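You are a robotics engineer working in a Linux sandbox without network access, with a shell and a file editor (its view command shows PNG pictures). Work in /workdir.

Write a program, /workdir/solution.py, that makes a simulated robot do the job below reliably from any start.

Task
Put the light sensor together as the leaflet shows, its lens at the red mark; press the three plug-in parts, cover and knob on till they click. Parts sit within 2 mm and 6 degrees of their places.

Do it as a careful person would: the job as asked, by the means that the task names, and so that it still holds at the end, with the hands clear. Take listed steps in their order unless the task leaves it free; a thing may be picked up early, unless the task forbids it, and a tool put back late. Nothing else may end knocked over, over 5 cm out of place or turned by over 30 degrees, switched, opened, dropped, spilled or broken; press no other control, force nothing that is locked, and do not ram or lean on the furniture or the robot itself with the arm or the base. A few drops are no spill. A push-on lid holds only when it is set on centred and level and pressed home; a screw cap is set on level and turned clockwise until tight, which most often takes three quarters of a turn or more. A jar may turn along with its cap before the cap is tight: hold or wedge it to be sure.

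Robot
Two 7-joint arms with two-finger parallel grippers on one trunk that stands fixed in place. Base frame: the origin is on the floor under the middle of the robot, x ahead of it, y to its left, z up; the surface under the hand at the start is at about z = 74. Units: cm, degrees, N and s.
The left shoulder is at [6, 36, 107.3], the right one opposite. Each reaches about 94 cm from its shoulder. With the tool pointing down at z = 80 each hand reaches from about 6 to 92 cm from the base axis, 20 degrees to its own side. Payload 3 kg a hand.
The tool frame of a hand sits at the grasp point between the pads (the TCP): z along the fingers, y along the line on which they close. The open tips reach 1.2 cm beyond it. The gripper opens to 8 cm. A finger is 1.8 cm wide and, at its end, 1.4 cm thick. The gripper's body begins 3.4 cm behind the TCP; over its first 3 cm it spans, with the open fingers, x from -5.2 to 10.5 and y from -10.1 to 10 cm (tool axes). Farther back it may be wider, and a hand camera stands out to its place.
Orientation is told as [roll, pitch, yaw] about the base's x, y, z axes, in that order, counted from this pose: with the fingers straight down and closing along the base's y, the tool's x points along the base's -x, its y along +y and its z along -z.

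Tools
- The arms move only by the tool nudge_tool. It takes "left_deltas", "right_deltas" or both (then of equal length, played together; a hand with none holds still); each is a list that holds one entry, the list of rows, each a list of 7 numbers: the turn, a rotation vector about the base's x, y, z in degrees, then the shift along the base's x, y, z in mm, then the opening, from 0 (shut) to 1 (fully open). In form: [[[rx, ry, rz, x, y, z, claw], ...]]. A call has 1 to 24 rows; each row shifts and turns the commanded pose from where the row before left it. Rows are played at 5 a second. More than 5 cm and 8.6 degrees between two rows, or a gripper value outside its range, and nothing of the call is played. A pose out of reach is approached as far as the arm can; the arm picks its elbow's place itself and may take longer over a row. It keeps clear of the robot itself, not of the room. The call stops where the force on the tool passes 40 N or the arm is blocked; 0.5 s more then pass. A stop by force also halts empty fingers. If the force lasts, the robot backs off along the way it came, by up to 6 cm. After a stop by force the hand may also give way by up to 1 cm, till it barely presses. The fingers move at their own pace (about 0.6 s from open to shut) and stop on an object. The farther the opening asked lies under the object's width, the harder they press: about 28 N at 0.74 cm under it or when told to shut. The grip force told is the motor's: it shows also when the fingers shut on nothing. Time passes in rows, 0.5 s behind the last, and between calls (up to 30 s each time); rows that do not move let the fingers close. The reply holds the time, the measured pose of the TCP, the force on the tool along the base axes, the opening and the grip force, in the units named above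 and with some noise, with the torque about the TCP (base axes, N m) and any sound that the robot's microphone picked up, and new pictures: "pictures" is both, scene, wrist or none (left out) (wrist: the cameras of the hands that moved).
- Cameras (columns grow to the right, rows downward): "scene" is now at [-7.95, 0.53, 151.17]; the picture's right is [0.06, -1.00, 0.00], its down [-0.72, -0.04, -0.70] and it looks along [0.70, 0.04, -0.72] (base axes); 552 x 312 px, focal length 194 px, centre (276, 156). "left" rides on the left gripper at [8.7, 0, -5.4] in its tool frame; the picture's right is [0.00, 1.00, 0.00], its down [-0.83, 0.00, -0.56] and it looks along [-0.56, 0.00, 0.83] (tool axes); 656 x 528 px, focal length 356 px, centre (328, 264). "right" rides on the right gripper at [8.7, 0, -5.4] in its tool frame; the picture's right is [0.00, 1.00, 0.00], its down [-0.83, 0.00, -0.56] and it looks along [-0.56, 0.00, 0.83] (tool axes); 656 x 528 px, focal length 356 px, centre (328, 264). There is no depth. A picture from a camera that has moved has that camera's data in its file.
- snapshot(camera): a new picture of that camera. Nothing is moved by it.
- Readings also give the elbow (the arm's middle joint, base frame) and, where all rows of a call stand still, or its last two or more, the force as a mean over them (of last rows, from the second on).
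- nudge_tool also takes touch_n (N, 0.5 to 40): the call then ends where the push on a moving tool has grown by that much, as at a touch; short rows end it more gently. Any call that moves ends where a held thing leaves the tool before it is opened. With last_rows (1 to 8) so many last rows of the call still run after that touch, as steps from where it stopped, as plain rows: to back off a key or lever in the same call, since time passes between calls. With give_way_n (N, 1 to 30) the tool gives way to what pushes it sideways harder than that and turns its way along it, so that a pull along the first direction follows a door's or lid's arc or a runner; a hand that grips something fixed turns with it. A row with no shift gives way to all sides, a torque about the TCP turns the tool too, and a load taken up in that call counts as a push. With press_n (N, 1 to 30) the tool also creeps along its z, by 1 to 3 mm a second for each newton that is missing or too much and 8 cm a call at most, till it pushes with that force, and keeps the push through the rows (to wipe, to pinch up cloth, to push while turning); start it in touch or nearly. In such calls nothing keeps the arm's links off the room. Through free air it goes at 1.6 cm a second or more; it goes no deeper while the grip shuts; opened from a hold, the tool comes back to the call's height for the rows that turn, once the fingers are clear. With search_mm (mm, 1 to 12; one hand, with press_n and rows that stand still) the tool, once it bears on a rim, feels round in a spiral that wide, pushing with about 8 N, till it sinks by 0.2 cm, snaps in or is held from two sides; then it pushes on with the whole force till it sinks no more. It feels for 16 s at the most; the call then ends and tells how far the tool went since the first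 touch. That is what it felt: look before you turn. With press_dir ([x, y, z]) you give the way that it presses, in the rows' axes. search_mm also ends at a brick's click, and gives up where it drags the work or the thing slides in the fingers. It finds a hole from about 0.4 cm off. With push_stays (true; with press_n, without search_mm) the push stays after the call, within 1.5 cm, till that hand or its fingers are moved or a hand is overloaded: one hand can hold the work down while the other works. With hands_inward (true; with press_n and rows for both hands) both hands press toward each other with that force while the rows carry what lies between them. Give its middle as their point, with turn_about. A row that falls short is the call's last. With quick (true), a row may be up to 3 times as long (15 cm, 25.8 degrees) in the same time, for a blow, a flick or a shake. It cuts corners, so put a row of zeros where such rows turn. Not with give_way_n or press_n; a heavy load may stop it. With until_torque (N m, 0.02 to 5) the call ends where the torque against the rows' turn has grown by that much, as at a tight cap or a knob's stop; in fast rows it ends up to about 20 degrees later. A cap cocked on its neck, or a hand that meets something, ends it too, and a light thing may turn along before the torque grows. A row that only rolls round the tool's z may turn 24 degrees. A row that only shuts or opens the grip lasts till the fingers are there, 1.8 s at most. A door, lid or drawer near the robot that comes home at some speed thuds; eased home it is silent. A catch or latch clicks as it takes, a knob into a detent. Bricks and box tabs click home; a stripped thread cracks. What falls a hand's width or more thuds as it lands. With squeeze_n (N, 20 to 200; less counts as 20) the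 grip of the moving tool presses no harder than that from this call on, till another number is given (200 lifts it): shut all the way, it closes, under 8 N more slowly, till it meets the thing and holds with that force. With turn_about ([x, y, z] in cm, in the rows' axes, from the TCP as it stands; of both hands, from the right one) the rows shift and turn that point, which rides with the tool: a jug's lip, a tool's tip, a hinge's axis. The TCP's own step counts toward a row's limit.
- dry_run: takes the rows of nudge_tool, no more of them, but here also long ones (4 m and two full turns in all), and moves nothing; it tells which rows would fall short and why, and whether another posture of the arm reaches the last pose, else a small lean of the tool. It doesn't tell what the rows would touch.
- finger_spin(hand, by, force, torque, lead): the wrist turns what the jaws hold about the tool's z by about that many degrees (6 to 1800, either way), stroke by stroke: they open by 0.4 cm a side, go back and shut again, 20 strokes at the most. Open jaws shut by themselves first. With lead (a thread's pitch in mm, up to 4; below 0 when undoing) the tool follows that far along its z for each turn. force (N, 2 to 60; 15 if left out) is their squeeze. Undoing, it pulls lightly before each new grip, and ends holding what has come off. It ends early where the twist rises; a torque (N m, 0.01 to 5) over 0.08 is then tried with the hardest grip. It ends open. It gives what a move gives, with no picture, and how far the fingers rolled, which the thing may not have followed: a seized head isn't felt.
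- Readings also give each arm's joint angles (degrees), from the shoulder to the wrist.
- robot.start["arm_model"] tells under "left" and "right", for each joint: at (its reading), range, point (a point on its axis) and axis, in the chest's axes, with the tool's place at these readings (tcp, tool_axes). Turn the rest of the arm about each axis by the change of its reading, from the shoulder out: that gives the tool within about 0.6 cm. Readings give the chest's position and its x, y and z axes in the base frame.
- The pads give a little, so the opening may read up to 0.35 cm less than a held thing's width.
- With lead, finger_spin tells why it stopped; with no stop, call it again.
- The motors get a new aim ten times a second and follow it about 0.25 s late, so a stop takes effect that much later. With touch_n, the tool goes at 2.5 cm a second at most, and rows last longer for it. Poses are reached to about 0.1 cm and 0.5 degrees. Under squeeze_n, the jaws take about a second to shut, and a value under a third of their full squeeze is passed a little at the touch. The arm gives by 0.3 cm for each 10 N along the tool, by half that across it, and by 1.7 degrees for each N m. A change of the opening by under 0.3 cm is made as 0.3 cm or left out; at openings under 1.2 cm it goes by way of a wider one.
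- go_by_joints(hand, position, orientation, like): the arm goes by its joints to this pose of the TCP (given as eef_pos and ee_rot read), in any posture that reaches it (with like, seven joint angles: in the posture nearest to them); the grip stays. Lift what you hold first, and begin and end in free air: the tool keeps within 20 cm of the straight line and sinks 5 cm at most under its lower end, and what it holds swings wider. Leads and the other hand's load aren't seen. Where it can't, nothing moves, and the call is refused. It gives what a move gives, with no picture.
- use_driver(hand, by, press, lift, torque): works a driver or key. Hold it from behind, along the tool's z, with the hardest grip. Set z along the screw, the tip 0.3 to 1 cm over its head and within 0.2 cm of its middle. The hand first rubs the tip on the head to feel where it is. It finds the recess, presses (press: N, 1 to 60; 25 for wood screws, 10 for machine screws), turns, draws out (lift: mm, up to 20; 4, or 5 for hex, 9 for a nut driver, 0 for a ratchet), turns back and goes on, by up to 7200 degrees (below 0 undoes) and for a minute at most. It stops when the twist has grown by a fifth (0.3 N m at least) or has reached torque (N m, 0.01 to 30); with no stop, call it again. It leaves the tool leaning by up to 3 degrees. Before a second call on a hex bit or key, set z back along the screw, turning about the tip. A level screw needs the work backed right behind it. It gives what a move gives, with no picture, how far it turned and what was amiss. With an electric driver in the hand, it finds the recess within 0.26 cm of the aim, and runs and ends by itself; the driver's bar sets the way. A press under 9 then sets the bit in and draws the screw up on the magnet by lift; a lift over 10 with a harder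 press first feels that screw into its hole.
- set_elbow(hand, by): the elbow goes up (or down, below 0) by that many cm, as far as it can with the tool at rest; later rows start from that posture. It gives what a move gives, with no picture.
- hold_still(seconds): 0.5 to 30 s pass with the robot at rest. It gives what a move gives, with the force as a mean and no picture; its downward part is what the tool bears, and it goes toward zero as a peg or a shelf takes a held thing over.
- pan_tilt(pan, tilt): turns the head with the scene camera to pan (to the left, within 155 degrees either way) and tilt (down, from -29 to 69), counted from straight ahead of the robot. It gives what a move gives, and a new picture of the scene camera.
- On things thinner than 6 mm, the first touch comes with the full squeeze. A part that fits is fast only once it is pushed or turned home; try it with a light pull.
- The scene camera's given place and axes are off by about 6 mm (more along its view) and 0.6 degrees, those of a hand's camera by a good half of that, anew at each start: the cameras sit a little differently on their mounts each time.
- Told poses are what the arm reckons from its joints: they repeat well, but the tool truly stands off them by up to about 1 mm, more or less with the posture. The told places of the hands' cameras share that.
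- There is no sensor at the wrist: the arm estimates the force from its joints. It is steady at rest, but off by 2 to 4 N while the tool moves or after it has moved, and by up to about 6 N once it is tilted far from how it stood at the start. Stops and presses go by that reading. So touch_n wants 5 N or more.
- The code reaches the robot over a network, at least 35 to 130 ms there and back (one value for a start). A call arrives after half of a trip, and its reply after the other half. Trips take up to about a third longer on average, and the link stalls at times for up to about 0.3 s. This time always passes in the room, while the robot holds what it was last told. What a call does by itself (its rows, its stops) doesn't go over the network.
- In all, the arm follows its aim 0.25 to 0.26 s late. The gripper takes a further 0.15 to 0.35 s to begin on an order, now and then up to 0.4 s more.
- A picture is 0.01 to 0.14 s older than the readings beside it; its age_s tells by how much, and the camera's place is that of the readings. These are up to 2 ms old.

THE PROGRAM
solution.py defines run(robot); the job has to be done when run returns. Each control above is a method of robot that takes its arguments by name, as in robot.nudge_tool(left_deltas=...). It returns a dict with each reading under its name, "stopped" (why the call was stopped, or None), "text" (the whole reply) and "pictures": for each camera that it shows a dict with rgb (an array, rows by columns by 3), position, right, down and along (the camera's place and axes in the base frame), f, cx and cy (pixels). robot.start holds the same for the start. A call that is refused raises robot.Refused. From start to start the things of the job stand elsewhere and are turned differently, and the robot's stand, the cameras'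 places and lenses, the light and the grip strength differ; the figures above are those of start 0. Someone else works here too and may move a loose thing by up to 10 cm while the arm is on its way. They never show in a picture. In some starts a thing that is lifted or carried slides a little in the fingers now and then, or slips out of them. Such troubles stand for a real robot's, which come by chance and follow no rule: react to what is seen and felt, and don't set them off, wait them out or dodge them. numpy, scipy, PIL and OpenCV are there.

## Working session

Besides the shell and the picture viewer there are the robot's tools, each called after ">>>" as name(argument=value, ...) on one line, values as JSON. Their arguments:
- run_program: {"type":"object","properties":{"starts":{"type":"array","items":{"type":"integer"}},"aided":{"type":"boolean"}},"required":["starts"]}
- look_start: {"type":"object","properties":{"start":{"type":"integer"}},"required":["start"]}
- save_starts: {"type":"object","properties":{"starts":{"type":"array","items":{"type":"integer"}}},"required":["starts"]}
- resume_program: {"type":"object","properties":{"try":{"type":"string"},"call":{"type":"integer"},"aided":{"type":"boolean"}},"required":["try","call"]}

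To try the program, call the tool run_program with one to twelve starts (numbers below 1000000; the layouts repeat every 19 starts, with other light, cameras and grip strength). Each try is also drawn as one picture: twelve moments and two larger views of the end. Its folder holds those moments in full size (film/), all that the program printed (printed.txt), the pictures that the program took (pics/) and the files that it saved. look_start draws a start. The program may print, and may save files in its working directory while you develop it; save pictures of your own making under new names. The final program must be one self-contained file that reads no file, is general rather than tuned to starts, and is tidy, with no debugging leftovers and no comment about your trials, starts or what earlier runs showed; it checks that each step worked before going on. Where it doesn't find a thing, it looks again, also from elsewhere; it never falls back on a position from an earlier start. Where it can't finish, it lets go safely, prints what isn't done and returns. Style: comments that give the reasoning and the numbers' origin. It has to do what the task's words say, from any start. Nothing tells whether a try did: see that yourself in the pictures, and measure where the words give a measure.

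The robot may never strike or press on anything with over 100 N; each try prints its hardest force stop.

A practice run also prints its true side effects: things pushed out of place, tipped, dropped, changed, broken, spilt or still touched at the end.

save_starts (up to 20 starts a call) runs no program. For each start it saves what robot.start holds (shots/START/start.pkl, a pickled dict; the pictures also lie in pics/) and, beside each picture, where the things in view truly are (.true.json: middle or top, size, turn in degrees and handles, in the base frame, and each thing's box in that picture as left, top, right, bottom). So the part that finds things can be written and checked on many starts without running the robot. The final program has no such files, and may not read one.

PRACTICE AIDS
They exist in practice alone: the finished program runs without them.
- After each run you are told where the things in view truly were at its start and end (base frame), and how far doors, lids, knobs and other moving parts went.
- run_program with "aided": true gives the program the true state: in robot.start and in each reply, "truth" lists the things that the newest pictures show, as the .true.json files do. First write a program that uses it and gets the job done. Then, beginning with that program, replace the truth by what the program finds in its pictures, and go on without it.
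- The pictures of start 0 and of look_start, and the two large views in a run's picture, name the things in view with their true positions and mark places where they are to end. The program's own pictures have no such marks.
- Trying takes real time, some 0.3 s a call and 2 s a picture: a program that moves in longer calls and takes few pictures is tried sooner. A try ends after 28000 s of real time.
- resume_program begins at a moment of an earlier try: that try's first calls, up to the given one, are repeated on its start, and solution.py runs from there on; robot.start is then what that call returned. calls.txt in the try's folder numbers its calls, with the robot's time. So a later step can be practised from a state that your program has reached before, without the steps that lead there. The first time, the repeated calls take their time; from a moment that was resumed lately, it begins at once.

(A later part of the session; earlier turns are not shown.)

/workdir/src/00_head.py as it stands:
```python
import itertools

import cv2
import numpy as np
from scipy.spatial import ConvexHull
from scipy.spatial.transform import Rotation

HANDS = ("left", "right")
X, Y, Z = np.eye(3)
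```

>>> run_program(starts=[19,21,23,24,25,26,27,28,29], aided=true)

```text
start 19: the program ran to its end; ended at 60 s after 31 calls; force stops 0; side effects: none; picture: runs/006_start19/film.png
truly, at the start (base frame, cm): lens panel middle [79.0, -3.2, 75.2], turned 179.0 degrees; socket panel middle [69.6, 17.8, 75.7], turned -12.0 degrees; circuit board middle [73.5, 11.5, 77.7], turned -90.0 degrees; relay middle [76.1, 3.7, 75.5], turned 68.0 degrees; blade fuse middle [79.1, -8.7, 75.1], turned -117.0 degrees; terminal plug middle [73.9, -14.5, 75.3], turned -165.0 degrees; sensor cover middle [64.5, -16.0, 76.1], turned -88.0 degrees; trimmer knob middle [80.9, -13.6, 74.6], turned 179.0 degrees; yellow cloth middle [61.6, -47.9, 75.7], its own corners [[71.7, -45.4, 74.8], [69.6, -53.4, 74.1], [56.4, -51.5, 74.1], [56.7, -37.9, 74.1]], 29% lying open; sensor base middle [69.0, -1.0, 76.7], turned -90.0 degrees; sensor kit board middle [69.0, -1.0, 75.1], turned -90.0 degrees; grey t-shirt middle [65.7, 46.7, 78.4], its own corners (two of the hem, then the upper outer ends) [[66.6, 37.3, 74.4], [63.8, 47.8, 74.2], [78.6, 38.7, 75.2], [59.7, 39.8, 74.1]], the middle of its top edge [68.9, 57.8, 74.4], 12% lying open
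truly, at the end (base frame, cm): lens panel middle [79.0, -3.2, 75.2], turned 179.0 degrees; socket panel middle [69.6, 17.8, 75.7], turned -12.0 degrees; circuit board middle [73.5, 11.5, 77.7], turned -90.0 degrees; relay middle [76.1, 3.7, 75.5], turned 68.0 degrees; blade fuse middle [79.1, -8.7, 75.1], turned -117.0 degrees; terminal plug middle [73.9, -14.5, 75.3], turned -165.0 degrees; sensor cover middle [64.5, -16.0, 76.1], turned -88.0 degrees; trimmer knob middle [80.9, -13.6, 74.6], turned 179.0 degrees; grey t-shirt middle [65.7, 46.7, 78.4], its own corners (two of the hem, then the upper outer ends) [[66.6, 37.3, 74.4], [63.8, 47.8, 74.2], [78.6, 38.7, 75.2], [59.7, 39.8, 74.1]], the middle of its top edge [68.9, 57.8, 74.4], 12% lying open; yellow cloth middle [61.6, -47.9, 75.7], its own corners [[71.7, -45.4, 74.8], [69.6, -53.4, 74.1], [56.4, -51.5, 74.1], [56.7, -37.9, 74.1]], 29% lying open
right [  6.96 -32.13   2.36 151.67   1.45  60.44   8.26] [ 0.34 -0.07 -0.36  0.03 -0.25 -0.14  0.04] 1.8 None
left [ 44.78  41.66 -24.82  86.97  19.73  55.73  84.29] [-0.18 -0.26  0.22  0.33 -0.13 -0.33  0.01] 4.2 None
left [ 19.86  29.91   2.86 102.63  -1.94  47.51  23.63] [ 0.04 -0.11 -0.16  0.07  0.24 -0.01 -0.33] 7.5 None
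left [  3.21  34.86  15.92  95.9  -11.66  50.87 -56.22] [ 0.39  0.04 -0.52 -0.2   0.36  0.33 -0.18] 11.3 None
left [   1.97   50.74   24.97   71.05  -21.58   62.72 -141.36] [-0.27  0.26  0.43 -0.45 -0.32  0.48 -0.04] 15.2 None
left [ 41.79  47.63 -15.04  82.64  14.16  51.59 -37.39] [-1.69 -0.13  2.04 -0.24 -1.66  0.11  0.69] 19.5 None
left [ 36.03  45.41 -18.82  87.74  17.51  49.76  11.04] [ 0.47  0.09 -0.58  0.16  0.49 -0.06 -0.14] 24.7 None
left [  7.01 -32.08   2.36 151.63   1.43  60.43   8.27] [-0.01 -0.12 -0.16  0.07  0.07  0.07 -0.07] 30.8 None
right [ 45.32  40.63 -26.85  89.52  21.06  54.93  81.85] [-1.02 -0.03  1.15 -0.42 -1.06  0.27  0.55] 33.7 None
right [ 18.13  28.72   2.89 104.6   -1.91  46.72  22.  ] [ 0.07 -0.02  0.01 -0.1  -0.09  0.08 -0.2 ] 37.0 None
right [  1.64  33.85  15.61  97.53 -11.25  50.16 -58.01] [ 0.16  0.05 -0.11 -0.23  0.05  0.14 -0.19] 40.8 None
right [  -0.3    49.39   25.33   73.63  -21.66   61.66 -142.47] [-0.    0.01  0.07 -0.03 -0.14  0.04  0.07] 44.7 None
right [ 40.98  45.84 -15.33  85.97  14.31  50.12 -39.1 ] [-1.68 -0.34  2.13  0.03 -1.91 -0.22  1.1 ] 49.0 None
right [ 34.93  44.24 -19.02  89.93  17.58  48.8    9.29] [ 0.17  0.06 -0.18 -0.13 -0.08  0.    0.31] 54.0 None
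right [  6.96 -32.13   2.36 151.67   1.45  60.44   8.26] [ 0.54  0.23 -0.56 -0.27 -0.25  0.26  0.04] 60.3 None

start 21: the program ran to its end; ended at 58 s after 31 calls; force stops 0; side effects: none; picture: runs/006_start21/film.png
truly, at the start (base frame, cm): lens panel middle [63.5, 10.9, 75.2], turned -175.0 degrees; socket panel middle [59.9, 18.1, 75.7], turned 104.0 degrees; circuit board middle [74.5, 18.5, 76.9], turned -88.0 degrees; relay middle [74.3, 6.5, 75.5], turned -165.0 degrees; blade fuse middle [65.4, -10.5, 75.1], turned -102.0 degrees; terminal plug middle [69.1, -14.6, 75.3], turned -120.0 degrees; sensor cover middle [59.5, -16.0, 76.1], turned -88.0 degrees; trimmer knob middle [74.4, -14.4, 75.4], turned -57.0 degrees; grey t-shirt middle [60.7, 46.7, 78.4], its own corners (two of the hem, then the upper outer ends) [[61.6, 37.3, 74.4], [58.8, 47.8, 74.2], [73.6, 38.7, 75.2], [54.7, 39.8, 74.1]], the middle of its top edge [63.9, 57.8, 74.4], 12% lying open; yellow cloth middle [56.6, -47.9, 75.7], its own corners [[66.7, -45.4, 74.8], [64.6, -53.4, 74.1], [51.4, -51.5, 74.1], [51.7, -37.9, 74.1]], 29% lying open; sensor base middle [64.0, -1.0, 76.7], turned -90.0 degrees; sensor kit board middle [64.0, -1.0, 75.1], turned -90.0 degrees; sensor leaflet middle [89.8, -0.5, 87.3], turned -94.0 degrees
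truly, at the end (base frame, cm): lens panel middle [63.5, 10.9, 75.2], turned -175.0 degrees; socket panel middle [59.9, 18.1, 75.7], turned 104.0 degrees; circuit board middle [74.5, 18.5, 76.9], turned -88.0 degrees; relay middle [74.3, 6.5, 75.5], turned -165.0 degrees; blade fuse middle [65.4, -10.5, 75.1], turned -102.0 degrees; terminal plug middle [69.1, -14.6, 75.3], turned -120.0 degrees; sensor cover middle [59.5, -16.0, 76.1], turned -88.0 degrees; trimmer knob middle [74.4, -14.4, 75.4], turned -57.0 degrees; grey t-shirt middle [60.7, 46.7, 78.4], its own corners (two of the hem, then the upper outer ends) [[61.6, 37.3, 74.4], [58.8, 47.8, 74.2], [73.6, 38.7, 75.2], [54.7, 39.8, 74.1]], the middle of its top edge [63.9, 57.8, 74.4], 12% lying open; yellow cloth middle [56.6, -47.9, 75.7], its own corners [[66.7, -45.4, 74.8], [64.6, -53.4, 74.1], [51.4, -51.5, 74.1], [51.7, -37.9, 74.1]], 29% lying open
right [  6.98 -32.08   2.34 151.6    1.42  60.46   8.28] [-0.58 -0.12  0.56  0.1   0.38 -0.06 -0.38] 1.7 None
left [ 50.43  34.27 -26.76  99.97  19.23  50.34  85.22] [-0.83 -0.17  0.96 -0.07 -0.73 -0.24  0.58] 4.3 None
left [ 21.19  23.05   3.15 113.89  -1.81  43.1   25.38] [ 0.41 -0.05 -0.35  0.01 -0.09  0.1   0.22] 7.5 None
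left [  3.37  27.25  15.92 108.39 -10.11  45.7  -55.34] [ 1.23 -0.05 -1.32 -0.19  0.71  0.3  -0.56] 11.1 None
left [  -0.39   41.22   25.49   87.93  -20.15   55.44 -138.93] [-1.11  0.58  1.61 -0.33 -1.35  0.66  0.83] 14.8 None
left [ 44.47  40.16 -14.05  95.85  12.66  45.55 -35.32] [-1.47 -0.36  1.75  0.25 -1.66 -0.45  1.02] 19.0 None
left [ 39.15  37.89 -18.66 101.09  16.51  43.71  12.1 ] [ 1.15  0.11 -1.24  0.31  1.29 -0.21 -0.9 ] 23.9 None
left [  7.02 -32.02   2.32 151.55   1.41  60.45   8.26] [-0.12 -0.08  0.18  0.15  0.09 -0.15 -0.16] 29.6 None
right [ 49.04  32.74 -26.54 102.35  18.6   49.26  83.89] [-1.14 -0.14  1.24 -0.05 -1.1  -0.06  0.61] 32.2 None
right [ 19.37  21.89   3.18 115.77  -1.77  42.39  23.65] [-0.07  0.01  0.12  0.03 -0.03 -0.09  0.15] 35.4 None
right [  1.83  26.28  15.53 109.9   -9.65  45.07 -57.3 ] [ 0.77 -0.08 -0.83  0.    0.45 -0.07 -0.4 ] 39.0 None
right [  -2.5    40.08   25.71   89.97  -20.06   54.58 -140.3 ] [-0.4   0.22  0.69 -0.17 -0.74  0.32  0.5 ] 42.8 None
right [ 43.6   38.57 -14.42  98.77  12.85  44.27 -37.02] [-1.6  -0.37  1.92  0.43 -1.75 -0.57  1.02] 47.0 None
right [ 37.98  36.83 -18.93 103.04  16.61  42.86  10.31] [-1.28 -0.23  1.33  0.06 -0.91 -0.16  0.39] 51.8 None
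right [  6.98 -32.08   2.34 151.6    1.42  60.46   8.28] [-0.08 -0.02 -0.04  0.1   0.08 -0.06  0.12] 57.6 None

start 23: the program ran to its end; ended at 59 s after 31 calls; force stops 0; side effects: none; picture: runs/006_start23/film.png
truly, at the start (base frame, cm): lens panel middle [68.6, 15.5, 75.7], turned 90.0 degrees; socket panel middle [62.0, 17.1, 75.6], turned 99.0 degrees; circuit board middle [74.6, 20.3, 76.9], turned 90.0 degrees; relay middle [74.5, -10.7, 75.5], turned -133.0 degrees; blade fuse middle [67.2, -9.0, 75.1], turned -100.0 degrees; terminal plug middle [73.0, 2.0, 75.3], turned 157.0 degrees; sensor cover middle [59.1, -22.4, 76.1], turned -125.0 degrees; trimmer knob middle [70.3, -12.6, 75.4], turned 139.0 degrees; grey t-shirt middle [60.7, 46.7, 78.4], its own corners (two of the hem, then the upper outer ends) [[61.6, 37.3, 74.4], [58.8, 47.8, 74.2], [73.6, 38.7, 75.2], [54.7, 39.8, 74.1]], the middle of its top edge [63.9, 57.8, 74.4], 12% lying open; yellow cloth middle [56.6, -47.9, 75.7], its own corners [[66.7, -45.4, 74.8], [64.6, -53.4, 74.1], [51.4, -51.5, 74.1], [51.7, -37.9, 74.1]], 29% lying open; sensor base middle [64.0, -1.0, 76.7], turned -90.0 degrees; sensor kit board middle [64.0, -1.0, 75.1], turned -90.0 degrees
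truly, at the end (base frame, cm): lens panel middle [68.6, 15.5, 75.7], turned 90.0 degrees; socket panel middle [62.0, 17.1, 75.6], turned 99.0 degrees; circuit board middle [74.6, 20.3, 76.9], turned 90.0 degrees; relay middle [74.5, -10.7, 75.5], turned -133.0 degrees; blade fuse middle [67.2, -9.0, 75.1], turned -100.0 degrees; terminal plug middle [73.0, 2.0, 75.3], turned 157.0 degrees; sensor cover middle [59.1, -22.4, 76.1], turned -125.0 degrees; trimmer knob middle [70.3, -12.6, 75.4], turned 139.0 degrees; grey t-shirt middle [60.7, 46.7, 78.4], its own corners (two of the hem, then the upper outer ends) [[61.6, 37.3, 74.4], [58.8, 47.8, 74.2], [73.6, 38.7, 75.2], [54.7, 39.8, 74.1]], the middle of its top edge [63.9, 57.8, 74.4], 12% lying open; yellow cloth middle [56.6, -47.9, 75.7], its own corners [[66.7, -45.4, 74.8], [64.6, -53.4, 74.1], [51.4, -51.5, 74.1], [51.7, -37.9, 74.1]], 29% lying open
right [  6.97 -32.1    2.34 151.62   1.43  60.46   8.27] [-0.27 -0.1   0.26  0.08  0.17 -0.06 -0.17] 1.5 None
left [ 50.45  34.27 -26.78 100.    19.24  50.32  85.22] [-1.25 -0.37  1.38  0.1  -0.94 -0.12  0.68] 4.0 None
left [ 21.19  23.05   3.15 113.92  -1.81  43.09  25.39] [ 0.01 -0.05 -0.05 -0.12 -0.09  0.31  0.01] 7.3 None
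left [  3.36  27.27  15.92 108.41 -10.12  45.69 -55.33] [ 0.74 -0.17 -0.92  0.09  0.92 -0.19 -0.77] 11.0 None
left [  -0.41   41.26   25.53   87.93  -20.2    55.44 -138.89] [-1.49  0.44  1.87 -0.03 -1.5   0.36  0.79] 14.8 None
left [ 44.48  40.16 -14.05  95.88  12.67  45.54 -35.32] [-1.88 -0.46  2.05  0.42 -1.77 -0.54  1.02] 19.1 None
left [ 39.09  37.88 -18.59 101.13  16.45  43.68  12.14] [ 0.71  0.22 -0.81 -0.13  0.85  0.12 -0.24] 24.0 None
left [  7.   -32.04   2.33 151.59   1.42  60.45   8.25] [ 0.1  -0.06 -0.13  0.11  0.08 -0.05  0.15] 30.0 None
right [ 49.04  32.71 -26.53 102.41  18.59  49.22  83.88] [-1.14 -0.21  1.23 -0.11 -0.89 -0.02  0.62] 32.8 None
right [ 19.36  21.87   3.19 115.8   -1.76  42.37  23.65] [ 0.44  0.03 -0.39  0.    0.36  0.13 -0.45] 36.1 None
right [  1.83  26.27  15.54 109.93  -9.64  45.04 -57.3 ] [ 1.47 -0.07 -1.44 -0.23  0.74  0.36 -0.4 ] 39.8 None
right [  -2.44   40.02   25.62   90.04  -19.97   54.51 -140.34] [-0.76  0.38  1.08 -0.24 -0.83  0.29  0.24] 43.6 None
right [ 43.61  38.56 -14.42  98.81  12.86  44.25 -37.02] [-1.81 -0.26  1.92 -0.11 -1.46 -0.05  0.82] 47.9 None
right [ 38.    36.82 -18.96 103.08  16.65  42.83  10.29] [-0.5  -0.12  0.66  0.02 -0.65 -0.13  0.41] 53.1 None
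right [  6.97 -32.1    2.34 151.62   1.43  60.46   8.27] [ 0.03  0.   -0.14  0.08  0.17 -0.16 -0.37] 58.9 None

start 24: the program ran to its end; ended at 60 s after 31 calls; force stops 0; side effects: none; picture: runs/006_start24/film.png
truly, at the start (base frame, cm): lens panel middle [73.5, 14.9, 76.5], turned -90.0 degrees; socket panel middle [65.0, 13.8, 76.5], turned -90.0 degrees; circuit board middle [75.4, 10.7, 77.5], turned -175.0 degrees; relay middle [82.0, -10.2, 75.1], turned 91.0 degrees; blade fuse middle [81.7, -16.1, 74.3], turned -149.0 degrees; terminal plug middle [76.8, -17.4, 75.3], turned -47.0 degrees; sensor cover middle [66.7, -27.2, 76.1], turned -111.0 degrees; trimmer knob middle [75.2, -5.1, 75.4], turned 171.0 degrees; grey t-shirt middle [65.7, 41.7, 78.4], its own corners (two of the hem, then the upper outer ends) [[66.6, 32.3, 74.4], [63.8, 42.7, 74.2], [78.6, 33.6, 75.2], [59.8, 34.8, 74.1]], the middle of its top edge [69.0, 52.7, 74.4], 12% lying open; sensor base middle [69.0, -6.0, 76.7], turned -90.0 degrees; sensor kit board middle [69.0, -6.0, 75.1], turned -90.0 degrees; yellow cloth middle [61.6, -53.0, 75.7], its own corners [[71.7, -50.4, 74.8], [69.6, -58.5, 74.1], [56.4, -56.5, 74.1], [56.7, -42.9, 74.1]], 29% lying open; sensor leaflet middle [94.7, -5.2, 87.3], turned -90.0 degrees
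truly, at the end (base frame, cm): lens panel middle [73.5, 14.9, 76.5], turned -90.0 degrees; socket panel middle [65.0, 13.8, 76.5], turned -90.0 degrees; circuit board middle [75.4, 10.7, 77.5], turned -175.0 degrees; relay middle [82.0, -10.2, 75.1], turned 91.0 degrees; blade fuse middle [81.7, -16.1, 74.3], turned -149.0 degrees; terminal plug middle [76.8, -17.4, 75.3], turned -47.0 degrees; sensor cover middle [66.7, -27.2, 76.1], turned -111.0 degrees; trimmer knob middle [75.2, -5.1, 75.4], turned 171.0 degrees; grey t-shirt middle [65.7, 41.7, 78.4], its own corners (two of the hem, then the upper outer ends) [[66.6, 32.3, 74.4], [63.8, 42.7, 74.2], [78.6, 33.6, 75.2], [59.8, 34.8, 74.1]], the middle of its top edge [69.0, 52.7, 74.4], 12% lying open; yellow cloth middle [61.6, -53.0, 75.7], its own corners [[71.7, -50.4, 74.8], [69.6, -58.5, 74.1], [56.4, -56.5, 74.1], [56.7, -42.9, 74.1]], 29% lying open
right [  6.97 -32.05   2.32 151.57   1.42  60.47   8.24] [-1.37 -0.15  1.48  0.03  0.68  0.03 -0.54] 1.8 None
left [ 46.91  46.13 -24.86  79.19  20.67  59.17  88.16] [ 0.39 -0.03 -0.44  0.01  0.43  0.23 -0.46] 4.6 None
left [24.05 33.23  2.63 96.98 -1.89 49.84 27.47] [-0.15  0.07  0.17 -0.08 -0.11  0.06 -0.17] 7.8 None
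left [  7.2   37.75  16.44  91.08 -12.54  52.99 -52.04] [ 0.5  -0.05 -0.64  0.02  0.44  0.11 -0.26] 11.5 None
left [   7.82   54.97   23.86   62.86  -21.24   66.14 -139.  ] [-0.22  0.13  0.34 -0.06 -0.16  0.26 -0.2 ] 15.4 None
left [ 43.38  52.9  -14.29  72.77  13.74  55.98 -33.15] [-1.68 -0.5   2.39  0.33 -2.14 -0.48  0.85] 19.7 None
left [ 38.19  48.77 -18.02  81.35  17.03  52.56  15.54] [-0.59 -0.17  0.92  0.25 -0.93 -0.46  0.66] 24.7 None
left [  7.02 -32.04   2.33 151.57   1.42  60.45   8.3 ] [ 0.08 -0.26 -0.13  0.23 -0.12 -0.15  0.  ] 30.9 None
right [ 41.98  37.24 -26.27  94.93  19.75  52.49  78.19] [ 0.42  0.16 -0.53 -0.13  0.45  0.41 -0.19] 33.7 None
right [ 13.86  26.34   2.85 108.52  -1.77  45.2   17.66] [ 0.14 -0.14 -0.05  0.18 -0.43 -0.2   0.14] 37.0 None
right [ -2.01  31.93  14.69 100.51 -10.25  48.87 -62.69] [-0.39  0.07  0.41  0.09 -0.45  0.03  0.49] 40.7 None
right [   0.68   44.97   17.31   78.82  -14.29   58.36 -149.27] [-0.58  0.13  0.79 -0.02 -0.71  0.14  0.37] 44.5 None
right [ 38.67  42.13 -16.02  92.81  14.64  47.14 -43.44] [-1.97 -0.43  2.32  0.19 -1.94 -0.34  1.04] 48.8 None
right [ 31.96  41.93 -19.51  94.19  17.79  46.96   4.84] [-0.96 -0.23  1.21  0.11 -0.89 -0.36  0.56] 53.7 None
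right [  6.97 -32.05   2.32 151.57   1.42  60.47   8.24] [ 0.23 -0.15 -0.32  0.13 -0.02 -0.17 -0.14] 60.0 None

start 25: the program ran to its end; ended at 58 s after 31 calls; force stops 0; side effects: none; picture: runs/006_start25/film.png
truly, at the start (base frame, cm): lens panel middle [73.9, 16.1, 75.2], turned 176.0 degrees; socket panel middle [73.1, 1.3, 75.7], turned -74.0 degrees; circuit board middle [62.9, 11.7, 76.9], turned -55.0 degrees; relay middle [73.3, -16.9, 75.5], turned 155.0 degrees; blade fuse middle [76.3, -21.1, 74.3], turned -14.0 degrees; terminal plug middle [71.5, -7.2, 75.3], turned 159.0 degrees; sensor cover middle [61.4, -14.3, 76.1], turned -89.0 degrees; trimmer knob middle [76.5, 10.9, 74.8], turned -95.0 degrees; grey t-shirt middle [60.7, 46.7, 78.4], its own corners (two of the hem, then the upper outer ends) [[61.6, 37.3, 74.4], [58.8, 47.8, 74.2], [73.6, 38.7, 75.2], [54.7, 39.8, 74.1]], the middle of its top edge [63.9, 57.8, 74.4], 12% lying open; sensor base middle [64.0, -1.0, 76.7], turned -90.0 degrees; sensor kit board middle [64.0, -1.0, 75.1], turned -90.0 degrees; yellow cloth middle [56.6, -47.9, 75.7], its own corners [[66.7, -45.4, 74.8], [64.6, -53.4, 74.1], [51.4, -51.5, 74.1], [51.7, -37.9, 74.1]], 29% lying open; sensor leaflet middle [89.3, 2.1, 87.3], turned -89.0 degrees
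truly, at the end (base frame, cm): lens panel middle [73.9, 16.1, 75.2], turned 176.0 degrees; socket panel middle [73.1, 1.3, 75.7], turned -74.0 degrees; circuit board middle [62.9, 11.7, 76.9], turned -55.0 degrees; relay middle [73.3, -16.9, 75.5], turned 155.0 degrees; blade fuse middle [76.3, -21.1, 74.3], turned -14.0 degrees; terminal plug middle [71.5, -7.2, 75.3], turned 159.0 degrees; sensor cover middle [61.4, -14.3, 76.1], turned -89.0 degrees; trimmer knob middle [76.5, 10.9, 74.8], turned -95.0 degrees; grey t-shirt middle [60.7, 46.7, 78.4], its own corners (two of the hem, then the upper outer ends) [[61.6, 37.3, 74.4], [58.8, 47.8, 74.2], [73.6, 38.7, 75.2], [54.7, 39.8, 74.1]], the middle of its top edge [63.9, 57.8, 74.4], 12% lying open; yellow cloth middle [56.6, -47.9, 75.7], its own corners [[66.7, -45.4, 74.8], [64.6, -53.4, 74.1], [51.4, -51.5, 74.1], [51.7, -37.9, 74.1]], 29% lying open
right [  6.97 -32.11   2.33 151.61   1.42  60.48   8.27] [ 0.13  0.01 -0.13  0.09 -0.02  0.02 -0.17] 1.6 None
left [ 48.36  33.7  -24.35 100.07  17.38  49.97  86.34] [ 0.34  0.2  -0.35 -0.07  0.22  0.03  0.06] 4.1 None
left [ 21.19  23.04   3.14 113.9   -1.8   43.1   25.39] [ 0.31 -0.14 -0.34  0.2   0.1  -0.1  -0.29] 7.3 None
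left [  3.36  27.25  15.92 108.41 -10.1   45.7  -55.33] [ 1.24 -0.05 -1.42 -0.11  0.9   0.   -0.77] 10.9 None
left [  -0.37   41.22   25.47   87.93  -20.13   55.44 -138.92] [-1.03  0.28  1.33  0.07 -0.97 -0.04  0.32] 14.7 None
left [ 44.47  40.16 -14.05  95.86  12.67  45.55 -35.31] [-1.67 -0.26  1.95  0.04 -1.77 -0.25  1.21] 18.9 None
left [ 39.1   37.88 -18.6  101.1   16.47  43.69  12.15] [ 1.3   0.32 -1.5  -0.    1.13  0.01 -0.55] 23.8 None
left [  7.02 -32.04   2.32 151.57   1.42  60.46   8.28] [-0.02 -0.26 -0.02  0.23 -0.02 -0.26  0.12] 29.6 None
right [ 49.04  32.7  -26.54 102.41  18.57  49.24  83.89] [-1.24 -0.3   1.44 -0.01 -0.77 -0.04  0.51] 32.2 None
right [ 19.36  21.85   3.19 115.8   -1.77  42.38  23.65] [ 0.14  0.05 -0.19  0.1  -0.23 -0.18  0.25] 35.4 None
right [  1.83  26.25  15.54 109.93  -9.64  45.05 -57.31] [ 0.87 -0.15 -0.94  0.07  0.64 -0.15 -0.39] 39.1 None
right [  -2.5    40.02   25.7    90.05  -20.02   54.54 -140.31] [-0.7   0.38  1.   -0.35 -0.88  0.56  0.41] 42.9 None
right [ 43.61  38.54 -14.42  98.82  12.84  44.25 -37.02] [-2.41 -0.44  2.82  0.18 -2.44 -0.35  1.52] 47.1 None
right [ 37.74  36.75 -18.67 103.1   16.37  42.8   10.45] [-0.84 -0.25  0.97  0.2  -0.77 -0.4   0.45] 52.4 None
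right [  6.97 -32.11   2.33 151.61   1.42  60.48   8.27] [ 0.03 -0.09 -0.13  0.19  0.08 -0.28 -0.07] 58.1 None

start 26: the program ran to its end; ended at 61 s after 31 calls; force stops 0; side effects: none; picture: runs/006_start26/film.png
truly, at the start (base frame, cm): lens panel middle [65.2, 30.2, 76.5], turned 116.0 degrees; socket panel middle [60.6, 24.9, 75.7], turned -147.0 degrees; circuit board middle [68.5, 21.5, 77.7], turned -90.0 degrees; relay middle [74.4, -7.7, 75.5], turned -171.0 degrees; blade fuse middle [76.1, 12.6, 74.3], turned 26.0 degrees; terminal plug middle [71.5, 9.1, 75.3], turned -42.0 degrees; sensor cover middle [59.7, -8.9, 76.1], turned -130.0 degrees; trimmer knob middle [58.8, 0.1, 75.4], turned 143.0 degrees; sensor leaflet middle [89.1, 2.3, 87.3], turned -90.0 degrees; sensor base middle [64.0, 9.0, 76.7], turned -90.0 degrees; sensor kit board middle [64.0, 9.0, 75.1], turned -90.0 degrees; yellow cloth middle [56.6, -38.0, 75.7], its own corners [[66.7, -35.4, 74.8], [64.6, -43.5, 74.1], [51.4, -41.5, 74.1], [51.7, -27.9, 74.1]], 29% lying open; grey t-shirt middle [60.7, 56.7, 78.4], its own corners (two of the hem, then the upper outer ends) [[61.6, 47.3, 74.4], [58.8, 57.7, 74.2], [73.6, 48.6, 75.2], [54.8, 49.8, 74.1]], the middle of its top edge [64.0, 67.7, 74.4], 12% lying open
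truly, at the end (base frame, cm): lens panel middle [65.2, 30.2, 76.5], turned 116.0 degrees; socket panel middle [60.6, 24.9, 75.7], turned -147.0 degrees; circuit board middle [68.5, 21.5, 77.7], turned -90.0 degrees; relay middle [74.4, -7.7, 75.5], turned -171.0 degrees; blade fuse middle [76.1, 12.6, 74.3], turned 26.0 degrees; terminal plug middle [71.5, 9.1, 75.3], turned -42.0 degrees; sensor cover middle [59.7, -8.9, 76.1], turned -130.0 degrees; trimmer knob middle [58.8, 0.1, 75.4], turned 143.0 degrees; yellow cloth middle [56.6, -38.0, 75.7], its own corners [[66.7, -35.4, 74.8], [64.6, -43.5, 74.1], [51.4, -41.5, 74.1], [51.7, -27.9, 74.1]], 29% lying open; grey t-shirt middle [60.7, 56.7, 78.4], its own corners (two of the hem, then the upper outer ends) [[61.6, 47.3, 74.4], [58.8, 57.7, 74.2], [73.6, 48.6, 75.2], [54.8, 49.8, 74.1]], the middle of its top edge [64.0, 67.7, 74.4], 12% lying open; sensor base middle [64.0, 9.0, 76.7], turned -90.0 degrees; sensor kit board middle [64.0, 9.0, 75.1], turned -90.0 degrees
right [  6.96 -32.05   2.32 151.6    1.42  60.44   8.24] [ 0.44 -0.15 -0.42  0.2  -0.32 -0.24  0.16] 2.4 None
left [ 42.45  27.68 -25.35 109.97  16.09  45.82  78.32] [-0.95 -0.28  0.95  0.13 -0.49 -0.12  0.38] 5.0 None
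left [ 12.3   18.27   2.85 121.52  -1.39  40.25  16.06] [ 0.2   0.03 -0.15 -0.02 -0.11  0.05  0.14] 8.4 None
left [ -3.82  23.45  13.58 114.14  -7.84  43.27 -65.6 ] [ 0.32  0.05 -0.28 -0.14  0.24  0.13 -0.3 ] 12.3 None
left [ -10.19   36.48   25.98   96.09  -19.33   51.92 -146.59] [-0.41  0.12  0.52 -0.09 -0.47  0.08  0.29] 16.1 None
left [ 39.59  33.37 -15.84 108.31  13.46  40.12 -44.12] [-1.89 -0.37  1.94  0.09 -1.46 -0.22  0.82] 20.4 None
left [ 32.85  33.64 -19.98 108.94  17.01  40.31   2.87] [-1.25 -0.34  1.28  0.16 -1.11 -0.31  0.73] 25.7 None
left [  7.01 -32.05   2.35 151.58   1.42  60.45   8.3 ] [ 0.19 -0.15 -0.25  0.12 -0.12 -0.15  0.2 ] 31.7 None
right [ 54.78  41.43 -27.57  88.44  21.8   55.54  90.65] [-1.28 -0.43  1.77  0.16 -1.6  -0.44  0.85] 34.6 None
right [ 28.12  28.5    2.77 104.95  -1.82  46.59  31.8 ] [-0.02 -0.   -0.07 -0.05 -0.08  0.01 -0.1 ] 38.0 None
right [  9.69  31.98  16.93 100.89 -11.82  48.86 -48.  ] [ 1.21 -0.18 -1.43  0.11  1.12 -0.06 -0.7 ] 41.8 None
right [   8.19   47.08   24.43   77.37  -20.49   59.89 -134.  ] [-1.19  0.52  1.87 -0.27 -1.61  0.61  0.9 ] 45.7 None
right [ 43.75  47.33  -8.05  81.81   7.58  51.38 -26.47] [-1.75 -0.13  2.25 -0.01 -1.98 -0.18  1.07] 50.2 None
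right [ 41.55  42.74 -15.68  91.64  14.38  47.61  20.1 ] [-0.55 -0.24  0.78  0.26 -0.68 -0.31  0.5 ] 55.0 None
right [  6.96 -32.05   2.32 151.6    1.42  60.44   8.24] [ 0.14 -0.05 -0.22  0.    0.08  0.06 -0.34] 61.1 None

start 27: the program ran to its end; ended at 59 s after 31 calls; force stops 0; side effects: none; picture: runs/006_start27/film.png
truly, at the start (base frame, cm): lens panel middle [74.1, 14.8, 75.2], turned 172.0 degrees; socket panel middle [59.5, 14.9, 75.7], turned -103.0 degrees; circuit board middle [73.9, 5.5, 77.1], turned -72.0 degrees; relay middle [76.3, -5.0, 75.0], turned -81.0 degrees; blade fuse middle [71.1, -16.3, 75.1], turned 38.0 degrees; terminal plug middle [67.2, -19.7, 75.3], turned -46.0 degrees; sensor cover middle [60.8, -19.7, 76.1], turned 78.0 degrees; trimmer knob middle [71.2, -7.1, 75.4], turned -117.0 degrees; grey t-shirt middle [60.7, 46.7, 78.4], its own corners (two of the hem, then the upper outer ends) [[61.6, 37.3, 74.4], [58.8, 47.8, 74.2], [73.6, 38.7, 75.2], [54.7, 39.8, 74.1]], the middle of its top edge [63.9, 57.8, 74.4], 12% lying open; yellow cloth middle [56.6, -47.9, 75.7], its own corners [[66.7, -45.4, 74.8], [64.6, -53.4, 74.1], [51.4, -51.5, 74.1], [51.7, -37.9, 74.1]], 29% lying open; sensor base middle [64.0, -1.0, 76.7], turned -90.0 degrees; sensor kit board middle [64.0, -1.0, 75.1], turned -90.0 degrees; sensor leaflet middle [90.3, -2.5, 87.3], turned -89.0 degrees
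truly, at the end (base frame, cm): lens panel middle [74.1, 14.8, 75.2], turned 172.0 degrees; socket panel middle [59.5, 14.9, 75.7], turned -103.0 degrees; circuit board middle [73.9, 5.5, 77.1], turned -72.0 degrees; relay middle [76.3, -5.0, 75.0], turned -81.0 degrees; blade fuse middle [71.1, -16.3, 75.1], turned 38.0 degrees; terminal plug middle [67.2, -19.7, 75.3], turned -46.0 degrees; sensor cover middle [60.8, -19.7, 76.1], turned 78.0 degrees; trimmer knob middle [71.2, -7.1, 75.4], turned -117.0 degrees; grey t-shirt middle [60.7, 46.7, 78.4], its own corners (two of the hem, then the upper outer ends) [[61.6, 37.3, 74.4], [58.8, 47.8, 74.2], [73.6, 38.7, 75.2], [54.7, 39.8, 74.1]], the middle of its top edge [63.9, 57.8, 74.4], 12% lying open; yellow cloth middle [56.6, -47.9, 75.7], its own corners [[66.7, -45.4, 74.8], [64.6, -53.4, 74.1], [51.4, -51.5, 74.1], [51.7, -37.9, 74.1]], 29% lying open
right [  6.97 -32.1    2.35 151.63   1.43  60.46   8.27] [ 0.03 -0.1  -0.05  0.17 -0.03 -0.26 -0.07] 1.7 None
left [ 48.14  33.66 -24.08 100.08  17.19  49.93  86.44] [-0.94 -0.26  1.08  0.02 -0.69 -0.13  0.66] 4.3 None
left [ 21.19  23.06   3.15 113.9   -1.81  43.09  25.38] [ 1.41 -0.16 -1.45  0.1   0.61 -0.19 -0.28] 7.6 None
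left [  3.36  27.26  15.92 108.42 -10.11  45.68 -55.34] [ 0.04 -0.06 -0.12 -0.02  0.11  0.02 -0.06] 11.4 None
left [  -0.53   41.29   25.68   87.92  -20.31   55.46 -138.85] [-0.57  0.11  0.82  0.18 -0.99  0.04  0.55] 15.2 None
left [ 44.48  40.17 -14.05  95.87  12.67  45.53 -35.33] [-2.08 -0.17  2.35 -0.17 -2.37  0.07  1.53] 19.4 None
left [ 38.97  37.86 -18.44 101.11  16.34  43.67  12.21] [ 2.03  0.54 -2.46 -0.21  2.06  0.63 -1.11] 24.6 None
left [  7.01 -32.04   2.34 151.59   1.42  60.45   8.25] [ 0.09 -0.16 -0.14  0.11  0.08 -0.15 -0.25] 30.4 None
right [ 49.03  32.73 -26.53 102.38  18.59  49.25  83.88] [-1.03 -0.23  1.23 -0.18 -1.09  0.05  0.72] 33.1 None
right [ 19.37  21.88   3.19 115.79  -1.76  42.38  23.65] [ 0.43  0.02 -0.49 -0.09  0.06  0.02 -0.15] 36.4 None
right [  1.83  26.26  15.54 109.94  -9.64  45.04 -57.31] [ 1.37 -0.16 -1.44 -0.04  0.54 -0.04 -0.19] 40.1 None
right [  -2.46   40.04   25.64   90.02  -19.99   54.54 -140.35] [-1.04  0.26  1.26  0.08 -1.01  0.06  0.45] 43.9 None
right [ 43.61  38.55 -14.41  98.82  12.85  44.25 -37.02] [-2.51 -0.25  2.71 -0.12 -2.15 -0.05  1.22] 48.2 None
right [ 37.8   36.78 -18.73 103.09  16.43  42.81  10.42] [-1.1  -0.18  1.13  0.01 -0.63 -0.01  0.58] 53.1 None
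right [  6.97 -32.1    2.35 151.63   1.43  60.46   8.27] [-0.17 -0.1   0.15  0.17  0.07 -0.16 -0.27] 59.1 None

start 28: the program ran to its end; ended at 60 s after 31 calls; force stops 0; side effects: none; picture: runs/006_start28/film.png
truly, at the start (base frame, cm): lens panel middle [79.1, -0.3, 75.2], turned -178.0 degrees; socket panel middle [63.0, 22.2, 75.7], turned 160.0 degrees; circuit board middle [75.5, 16.4, 76.9], turned 177.0 degrees; relay middle [75.6, 8.5, 75.5], turned -136.0 degrees; blade fuse middle [79.7, 11.3, 75.1], turned -3.0 degrees; terminal plug middle [69.4, -14.9, 75.3], turned 115.0 degrees; sensor cover middle [65.0, -7.3, 76.1], turned 171.0 degrees; trimmer knob middle [73.9, 4.9, 75.4], turned -87.0 degrees; yellow cloth middle [61.6, -42.9, 75.7], its own corners [[71.7, -40.4, 74.8], [69.6, -48.4, 74.1], [56.4, -46.5, 74.1], [56.7, -32.9, 74.1]], 29% lying open; sensor base middle [69.0, 4.0, 76.7], turned -90.0 degrees; sensor kit board middle [69.0, 4.0, 75.1], turned -90.0 degrees; grey t-shirt middle [65.7, 51.7, 78.4], its own corners (two of the hem, then the upper outer ends) [[66.5, 42.3, 74.4], [63.8, 52.8, 74.2], [78.6, 43.7, 75.2], [59.7, 44.8, 74.1]], the middle of its top edge [68.9, 62.8, 74.4], 12% lying open
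truly, at the end (base frame, cm): lens panel middle [79.1, -0.3, 75.2], turned -178.0 degrees; socket panel middle [63.0, 22.2, 75.7], turned 160.0 degrees; circuit board middle [75.5, 16.4, 76.9], turned 177.0 degrees; relay middle [75.6, 8.5, 75.5], turned -136.0 degrees; blade fuse middle [79.7, 11.3, 75.1], turned -3.0 degrees; terminal plug middle [69.4, -14.9, 75.3], turned 115.0 degrees; sensor cover middle [65.0, -7.3, 76.1], turned 171.0 degrees; trimmer knob middle [73.9, 4.9, 75.4], turned -87.0 degrees; yellow cloth middle [61.6, -42.9, 75.7], its own corners [[71.7, -40.4, 74.8], [69.6, -48.4, 74.1], [56.4, -46.5, 74.1], [56.7, -32.9, 74.1]], 29% lying open; grey t-shirt middle [65.7, 51.7, 78.4], its own corners (two of the hem, then the upper outer ends) [[66.5, 42.3, 74.4], [63.8, 52.8, 74.2], [78.6, 43.7, 75.2], [59.7, 44.8, 74.1]], the middle of its top edge [68.9, 62.8, 74.4], 12% lying open
right [  6.99 -32.04   2.34 151.59   1.43  60.45   8.29] [ 1.21 -0.16 -1.34  0.21 -0.63 -0.35  0.41] 2.0 None
left [ 40.76  37.78 -23.24  92.98  17.64  52.9   81.13] [-0.66 -0.28  0.84  0.22 -1.04 -0.3   0.87] 4.4 None
left [ 15.58  27.27   2.9  107.    -1.85  45.78  19.43] [ 0.32 -0.07 -0.3   0.1  -0.15 -0.08  0.27] 7.7 None
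left [ -0.54  32.69  15.09  99.34 -10.68  49.38 -60.77] [-0.26  0.11  0.21 -0.14  0.08  0.22 -0.33] 11.5 None
left [  -3.34   47.81   25.71   76.58  -21.68   60.44 -144.34] [ 0.14 -0.01 -0.21  0.02 -0.02  0.16  0.04] 15.3 None
left [ 39.64  43.58 -15.74  90.15  14.51  48.29 -41.68] [-1.94 -0.28  2.34 -0.05 -2.11  0.01  1.38] 19.6 None
left [ 33.16  42.82 -19.26  92.54  17.66  47.66   6.66] [-1.16 -0.32  1.26  0.16 -0.86 -0.26  0.34] 24.7 None
left [  7.01 -32.01   2.32 151.57   1.41  60.44   8.26] [-0.01  0.01 -0.02  0.03  0.19  0.06 -0.06] 30.9 None
right [ 47.85  44.83 -27.25  82.45  22.34  58.12  85.57] [-0.95 -0.13  1.15 -0.25 -0.84  0.18  0.63] 33.9 None
right [22.36 31.82  2.73 99.39 -1.91 48.84 25.97] [ 0.14 -0.22 -0.13  0.31 -0.19 -0.24 -0.07] 37.1 None
right [  5.55  36.51  16.26  93.17 -12.19  52.07 -53.66] [ 0.35 -0.01 -0.46 -0.07  0.79  0.13 -0.44] 40.9 None
right [   5.35   53.06   24.36   66.57  -21.41   64.59 -139.84] [-0.15  0.14  0.44 -0.17 -0.59  0.41  0.24] 44.7 None
right [ 42.79  50.61 -14.6   77.06  13.93  54.07 -34.85] [-0.99 -0.21  1.3   0.14 -1.13 -0.37  0.45] 49.0 None
right [ 37.57  47.38 -18.63  84.1   17.52  51.4   13.6 ] [-1.07 -0.38  1.33  0.2  -1.12 -0.4   0.5 ] 53.9 None
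right [  6.99 -32.04   2.34 151.59   1.43  60.45   8.29] [ 0.01 -0.06  0.06  0.01  0.07 -0.05 -0.09] 59.9 None

start 29: the program ran to its end; ended at 59 s after 31 calls; force stops 0; side effects: none; picture: runs/006_start29/film.png
truly, at the start (base frame, cm): lens panel middle [70.5, 6.6, 75.2], turned 84.0 degrees; socket panel middle [61.1, 4.9, 75.7], turned 53.0 degrees; circuit board middle [73.6, -6.9, 76.9], turned -87.0 degrees; relay middle [62.6, 8.6, 75.5], turned -60.0 degrees; blade fuse middle [66.5, -16.1, 75.1], turned -77.0 degrees; terminal plug middle [71.4, -17.7, 75.3], turned -89.0 degrees; sensor cover middle [60.6, -23.0, 76.1], turned 96.0 degrees; trimmer knob middle [74.6, 1.5, 75.4], turned 168.0 degrees; sensor base middle [64.0, -6.0, 76.7], turned -90.0 degrees; sensor kit board middle [64.0, -6.0, 75.1], turned -90.0 degrees; grey t-shirt middle [60.7, 41.7, 78.4], its own corners (two of the hem, then the upper outer ends) [[61.6, 32.3, 74.4], [58.8, 42.7, 74.2], [73.6, 33.6, 75.2], [54.8, 34.8, 74.1]], the middle of its top edge [64.0, 52.7, 74.4], 12% lying open; yellow cloth middle [56.6, -53.0, 75.7], its own corners [[66.7, -50.4, 74.8], [64.6, -58.5, 74.1], [51.4, -56.5, 74.1], [51.7, -42.9, 74.1]], 29% lying open; sensor leaflet middle [90.9, 1.8, 87.3], turned -93.0 degrees
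truly, at the end (base frame, cm): lens panel middle [70.5, 6.6, 75.2], turned 84.0 degrees; socket panel middle [61.1, 4.9, 75.7], turned 53.0 degrees; circuit board middle [73.6, -6.9, 76.9], turned -87.0 degrees; relay middle [62.6, 8.6, 75.5], turned -60.0 degrees; blade fuse middle [66.5, -16.1, 75.1], turned -77.0 degrees; terminal plug middle [71.4, -17.7, 75.3], turned -89.0 degrees; sensor cover middle [60.6, -23.0, 76.1], turned 96.0 degrees; trimmer knob middle [74.6, 1.5, 75.4], turned 168.0 degrees; grey t-shirt middle [60.7, 41.7, 78.4], its own corners (two of the hem, then the upper outer ends) [[61.6, 32.3, 74.4], [58.8, 42.7, 74.2], [73.6, 33.6, 75.2], [54.8, 34.8, 74.1]], the middle of its top edge [64.0, 52.7, 74.4], 12% lying open; yellow cloth middle [56.6, -53.0, 75.7], its own corners [[66.7, -50.4, 74.8], [64.6, -58.5, 74.1], [51.4, -56.5, 74.1], [51.7, -42.9, 74.1]], 29% lying open; sensor base middle [64.0, -6.0, 76.7], turned -90.0 degrees
right [  6.95 -32.13   2.34 151.64   1.43  60.48   8.24] [-0.25 -0.07  0.26  0.06  0.17 -0.08 -0.14] 1.0 None
left [ 52.32  38.15 -25.92  93.29  19.71  53.15  89.26] [-1.12 -0.35  1.32  0.11 -1.01 -0.25  0.74] 3.4 None
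left [ 25.61  26.25   2.94 108.67  -1.84  45.14  29.54] [ 0.09  0.05 -0.04  0.03 -0.26 -0.04 -0.14] 6.6 None
left [  7.28  29.99  16.63 104.09 -11.19  47.52 -50.61] [ 1.22 -0.19 -1.33  0.01  0.89 -0.12 -0.49] 10.3 None
left [   4.88   44.61   24.93   81.88  -20.43   58.01 -135.65] [ 0.02  0.09  0.07 -0.08 -0.17  0.09 -0.05] 14.2 None
left [ 46.37  44.62 -13.16  87.63  12.19  49.17 -31.13] [-1.57 -0.12  1.96 -0.23 -1.79  0.13  1.23] 18.4 None
left [ 41.67  40.86 -17.84  95.6   16.15  46.1   16.63] [-0.17  0.04  0.24 -0.1  -0.55  0.    0.47] 23.6 None
left [  7.   -32.11   2.36 151.62   1.44  60.48   8.28] [-0.1  -0.19 -0.06  0.18  0.26 -0.28 -0.38] 29.7 None
right [ 45.08  29.32 -25.82 107.54  16.98  46.92  80.44] [ 0.32  0.08 -0.38 -0.04  0.12 -0.02 -0.04] 32.3 None
right [ 14.87  19.4    3.1  119.73  -1.57  40.91  18.99] [ 0.03  0.   -0.   -0.13 -0.13  0.09 -0.09] 35.8 None
right [ -1.79  24.28  14.39 112.92  -8.49  43.79 -62.47] [ 0.49  0.02 -0.49 -0.12  0.19  0.21 -0.03] 39.5 None
right [  -7.43   37.6    25.96   94.23  -19.61   52.74 -144.16] [-0.47  0.3   0.74 -0.33 -0.79  0.46  0.66] 43.2 None
right [ 41.2   35.06 -15.31 105.2   13.25  41.47 -41.43] [-1.7  -0.26  1.81 -0.1  -1.45  0.03  0.73] 47.7 None
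right [ 34.92  34.61 -19.66 107.14  16.91  41.09   5.64] [-1.22 -0.11  1.26 -0.04 -1.31 -0.09  1.16] 52.6 None
right [  6.95 -32.13   2.34 151.64   1.43  60.48   8.24] [-0.05  0.13 -0.14 -0.14  0.07 -0.08 -0.04] 58.5 None
```

```bash
cd /workdir && sed -i "s/^        print(h,q,np.array.*; return True/        return True/" dev/e4.py && cat src/00_head.py src/10_geometry.py src/40_arms.py dev/e4.py > solution.py && grep -n "return True" solution.py
```

```text
284:        return True
```

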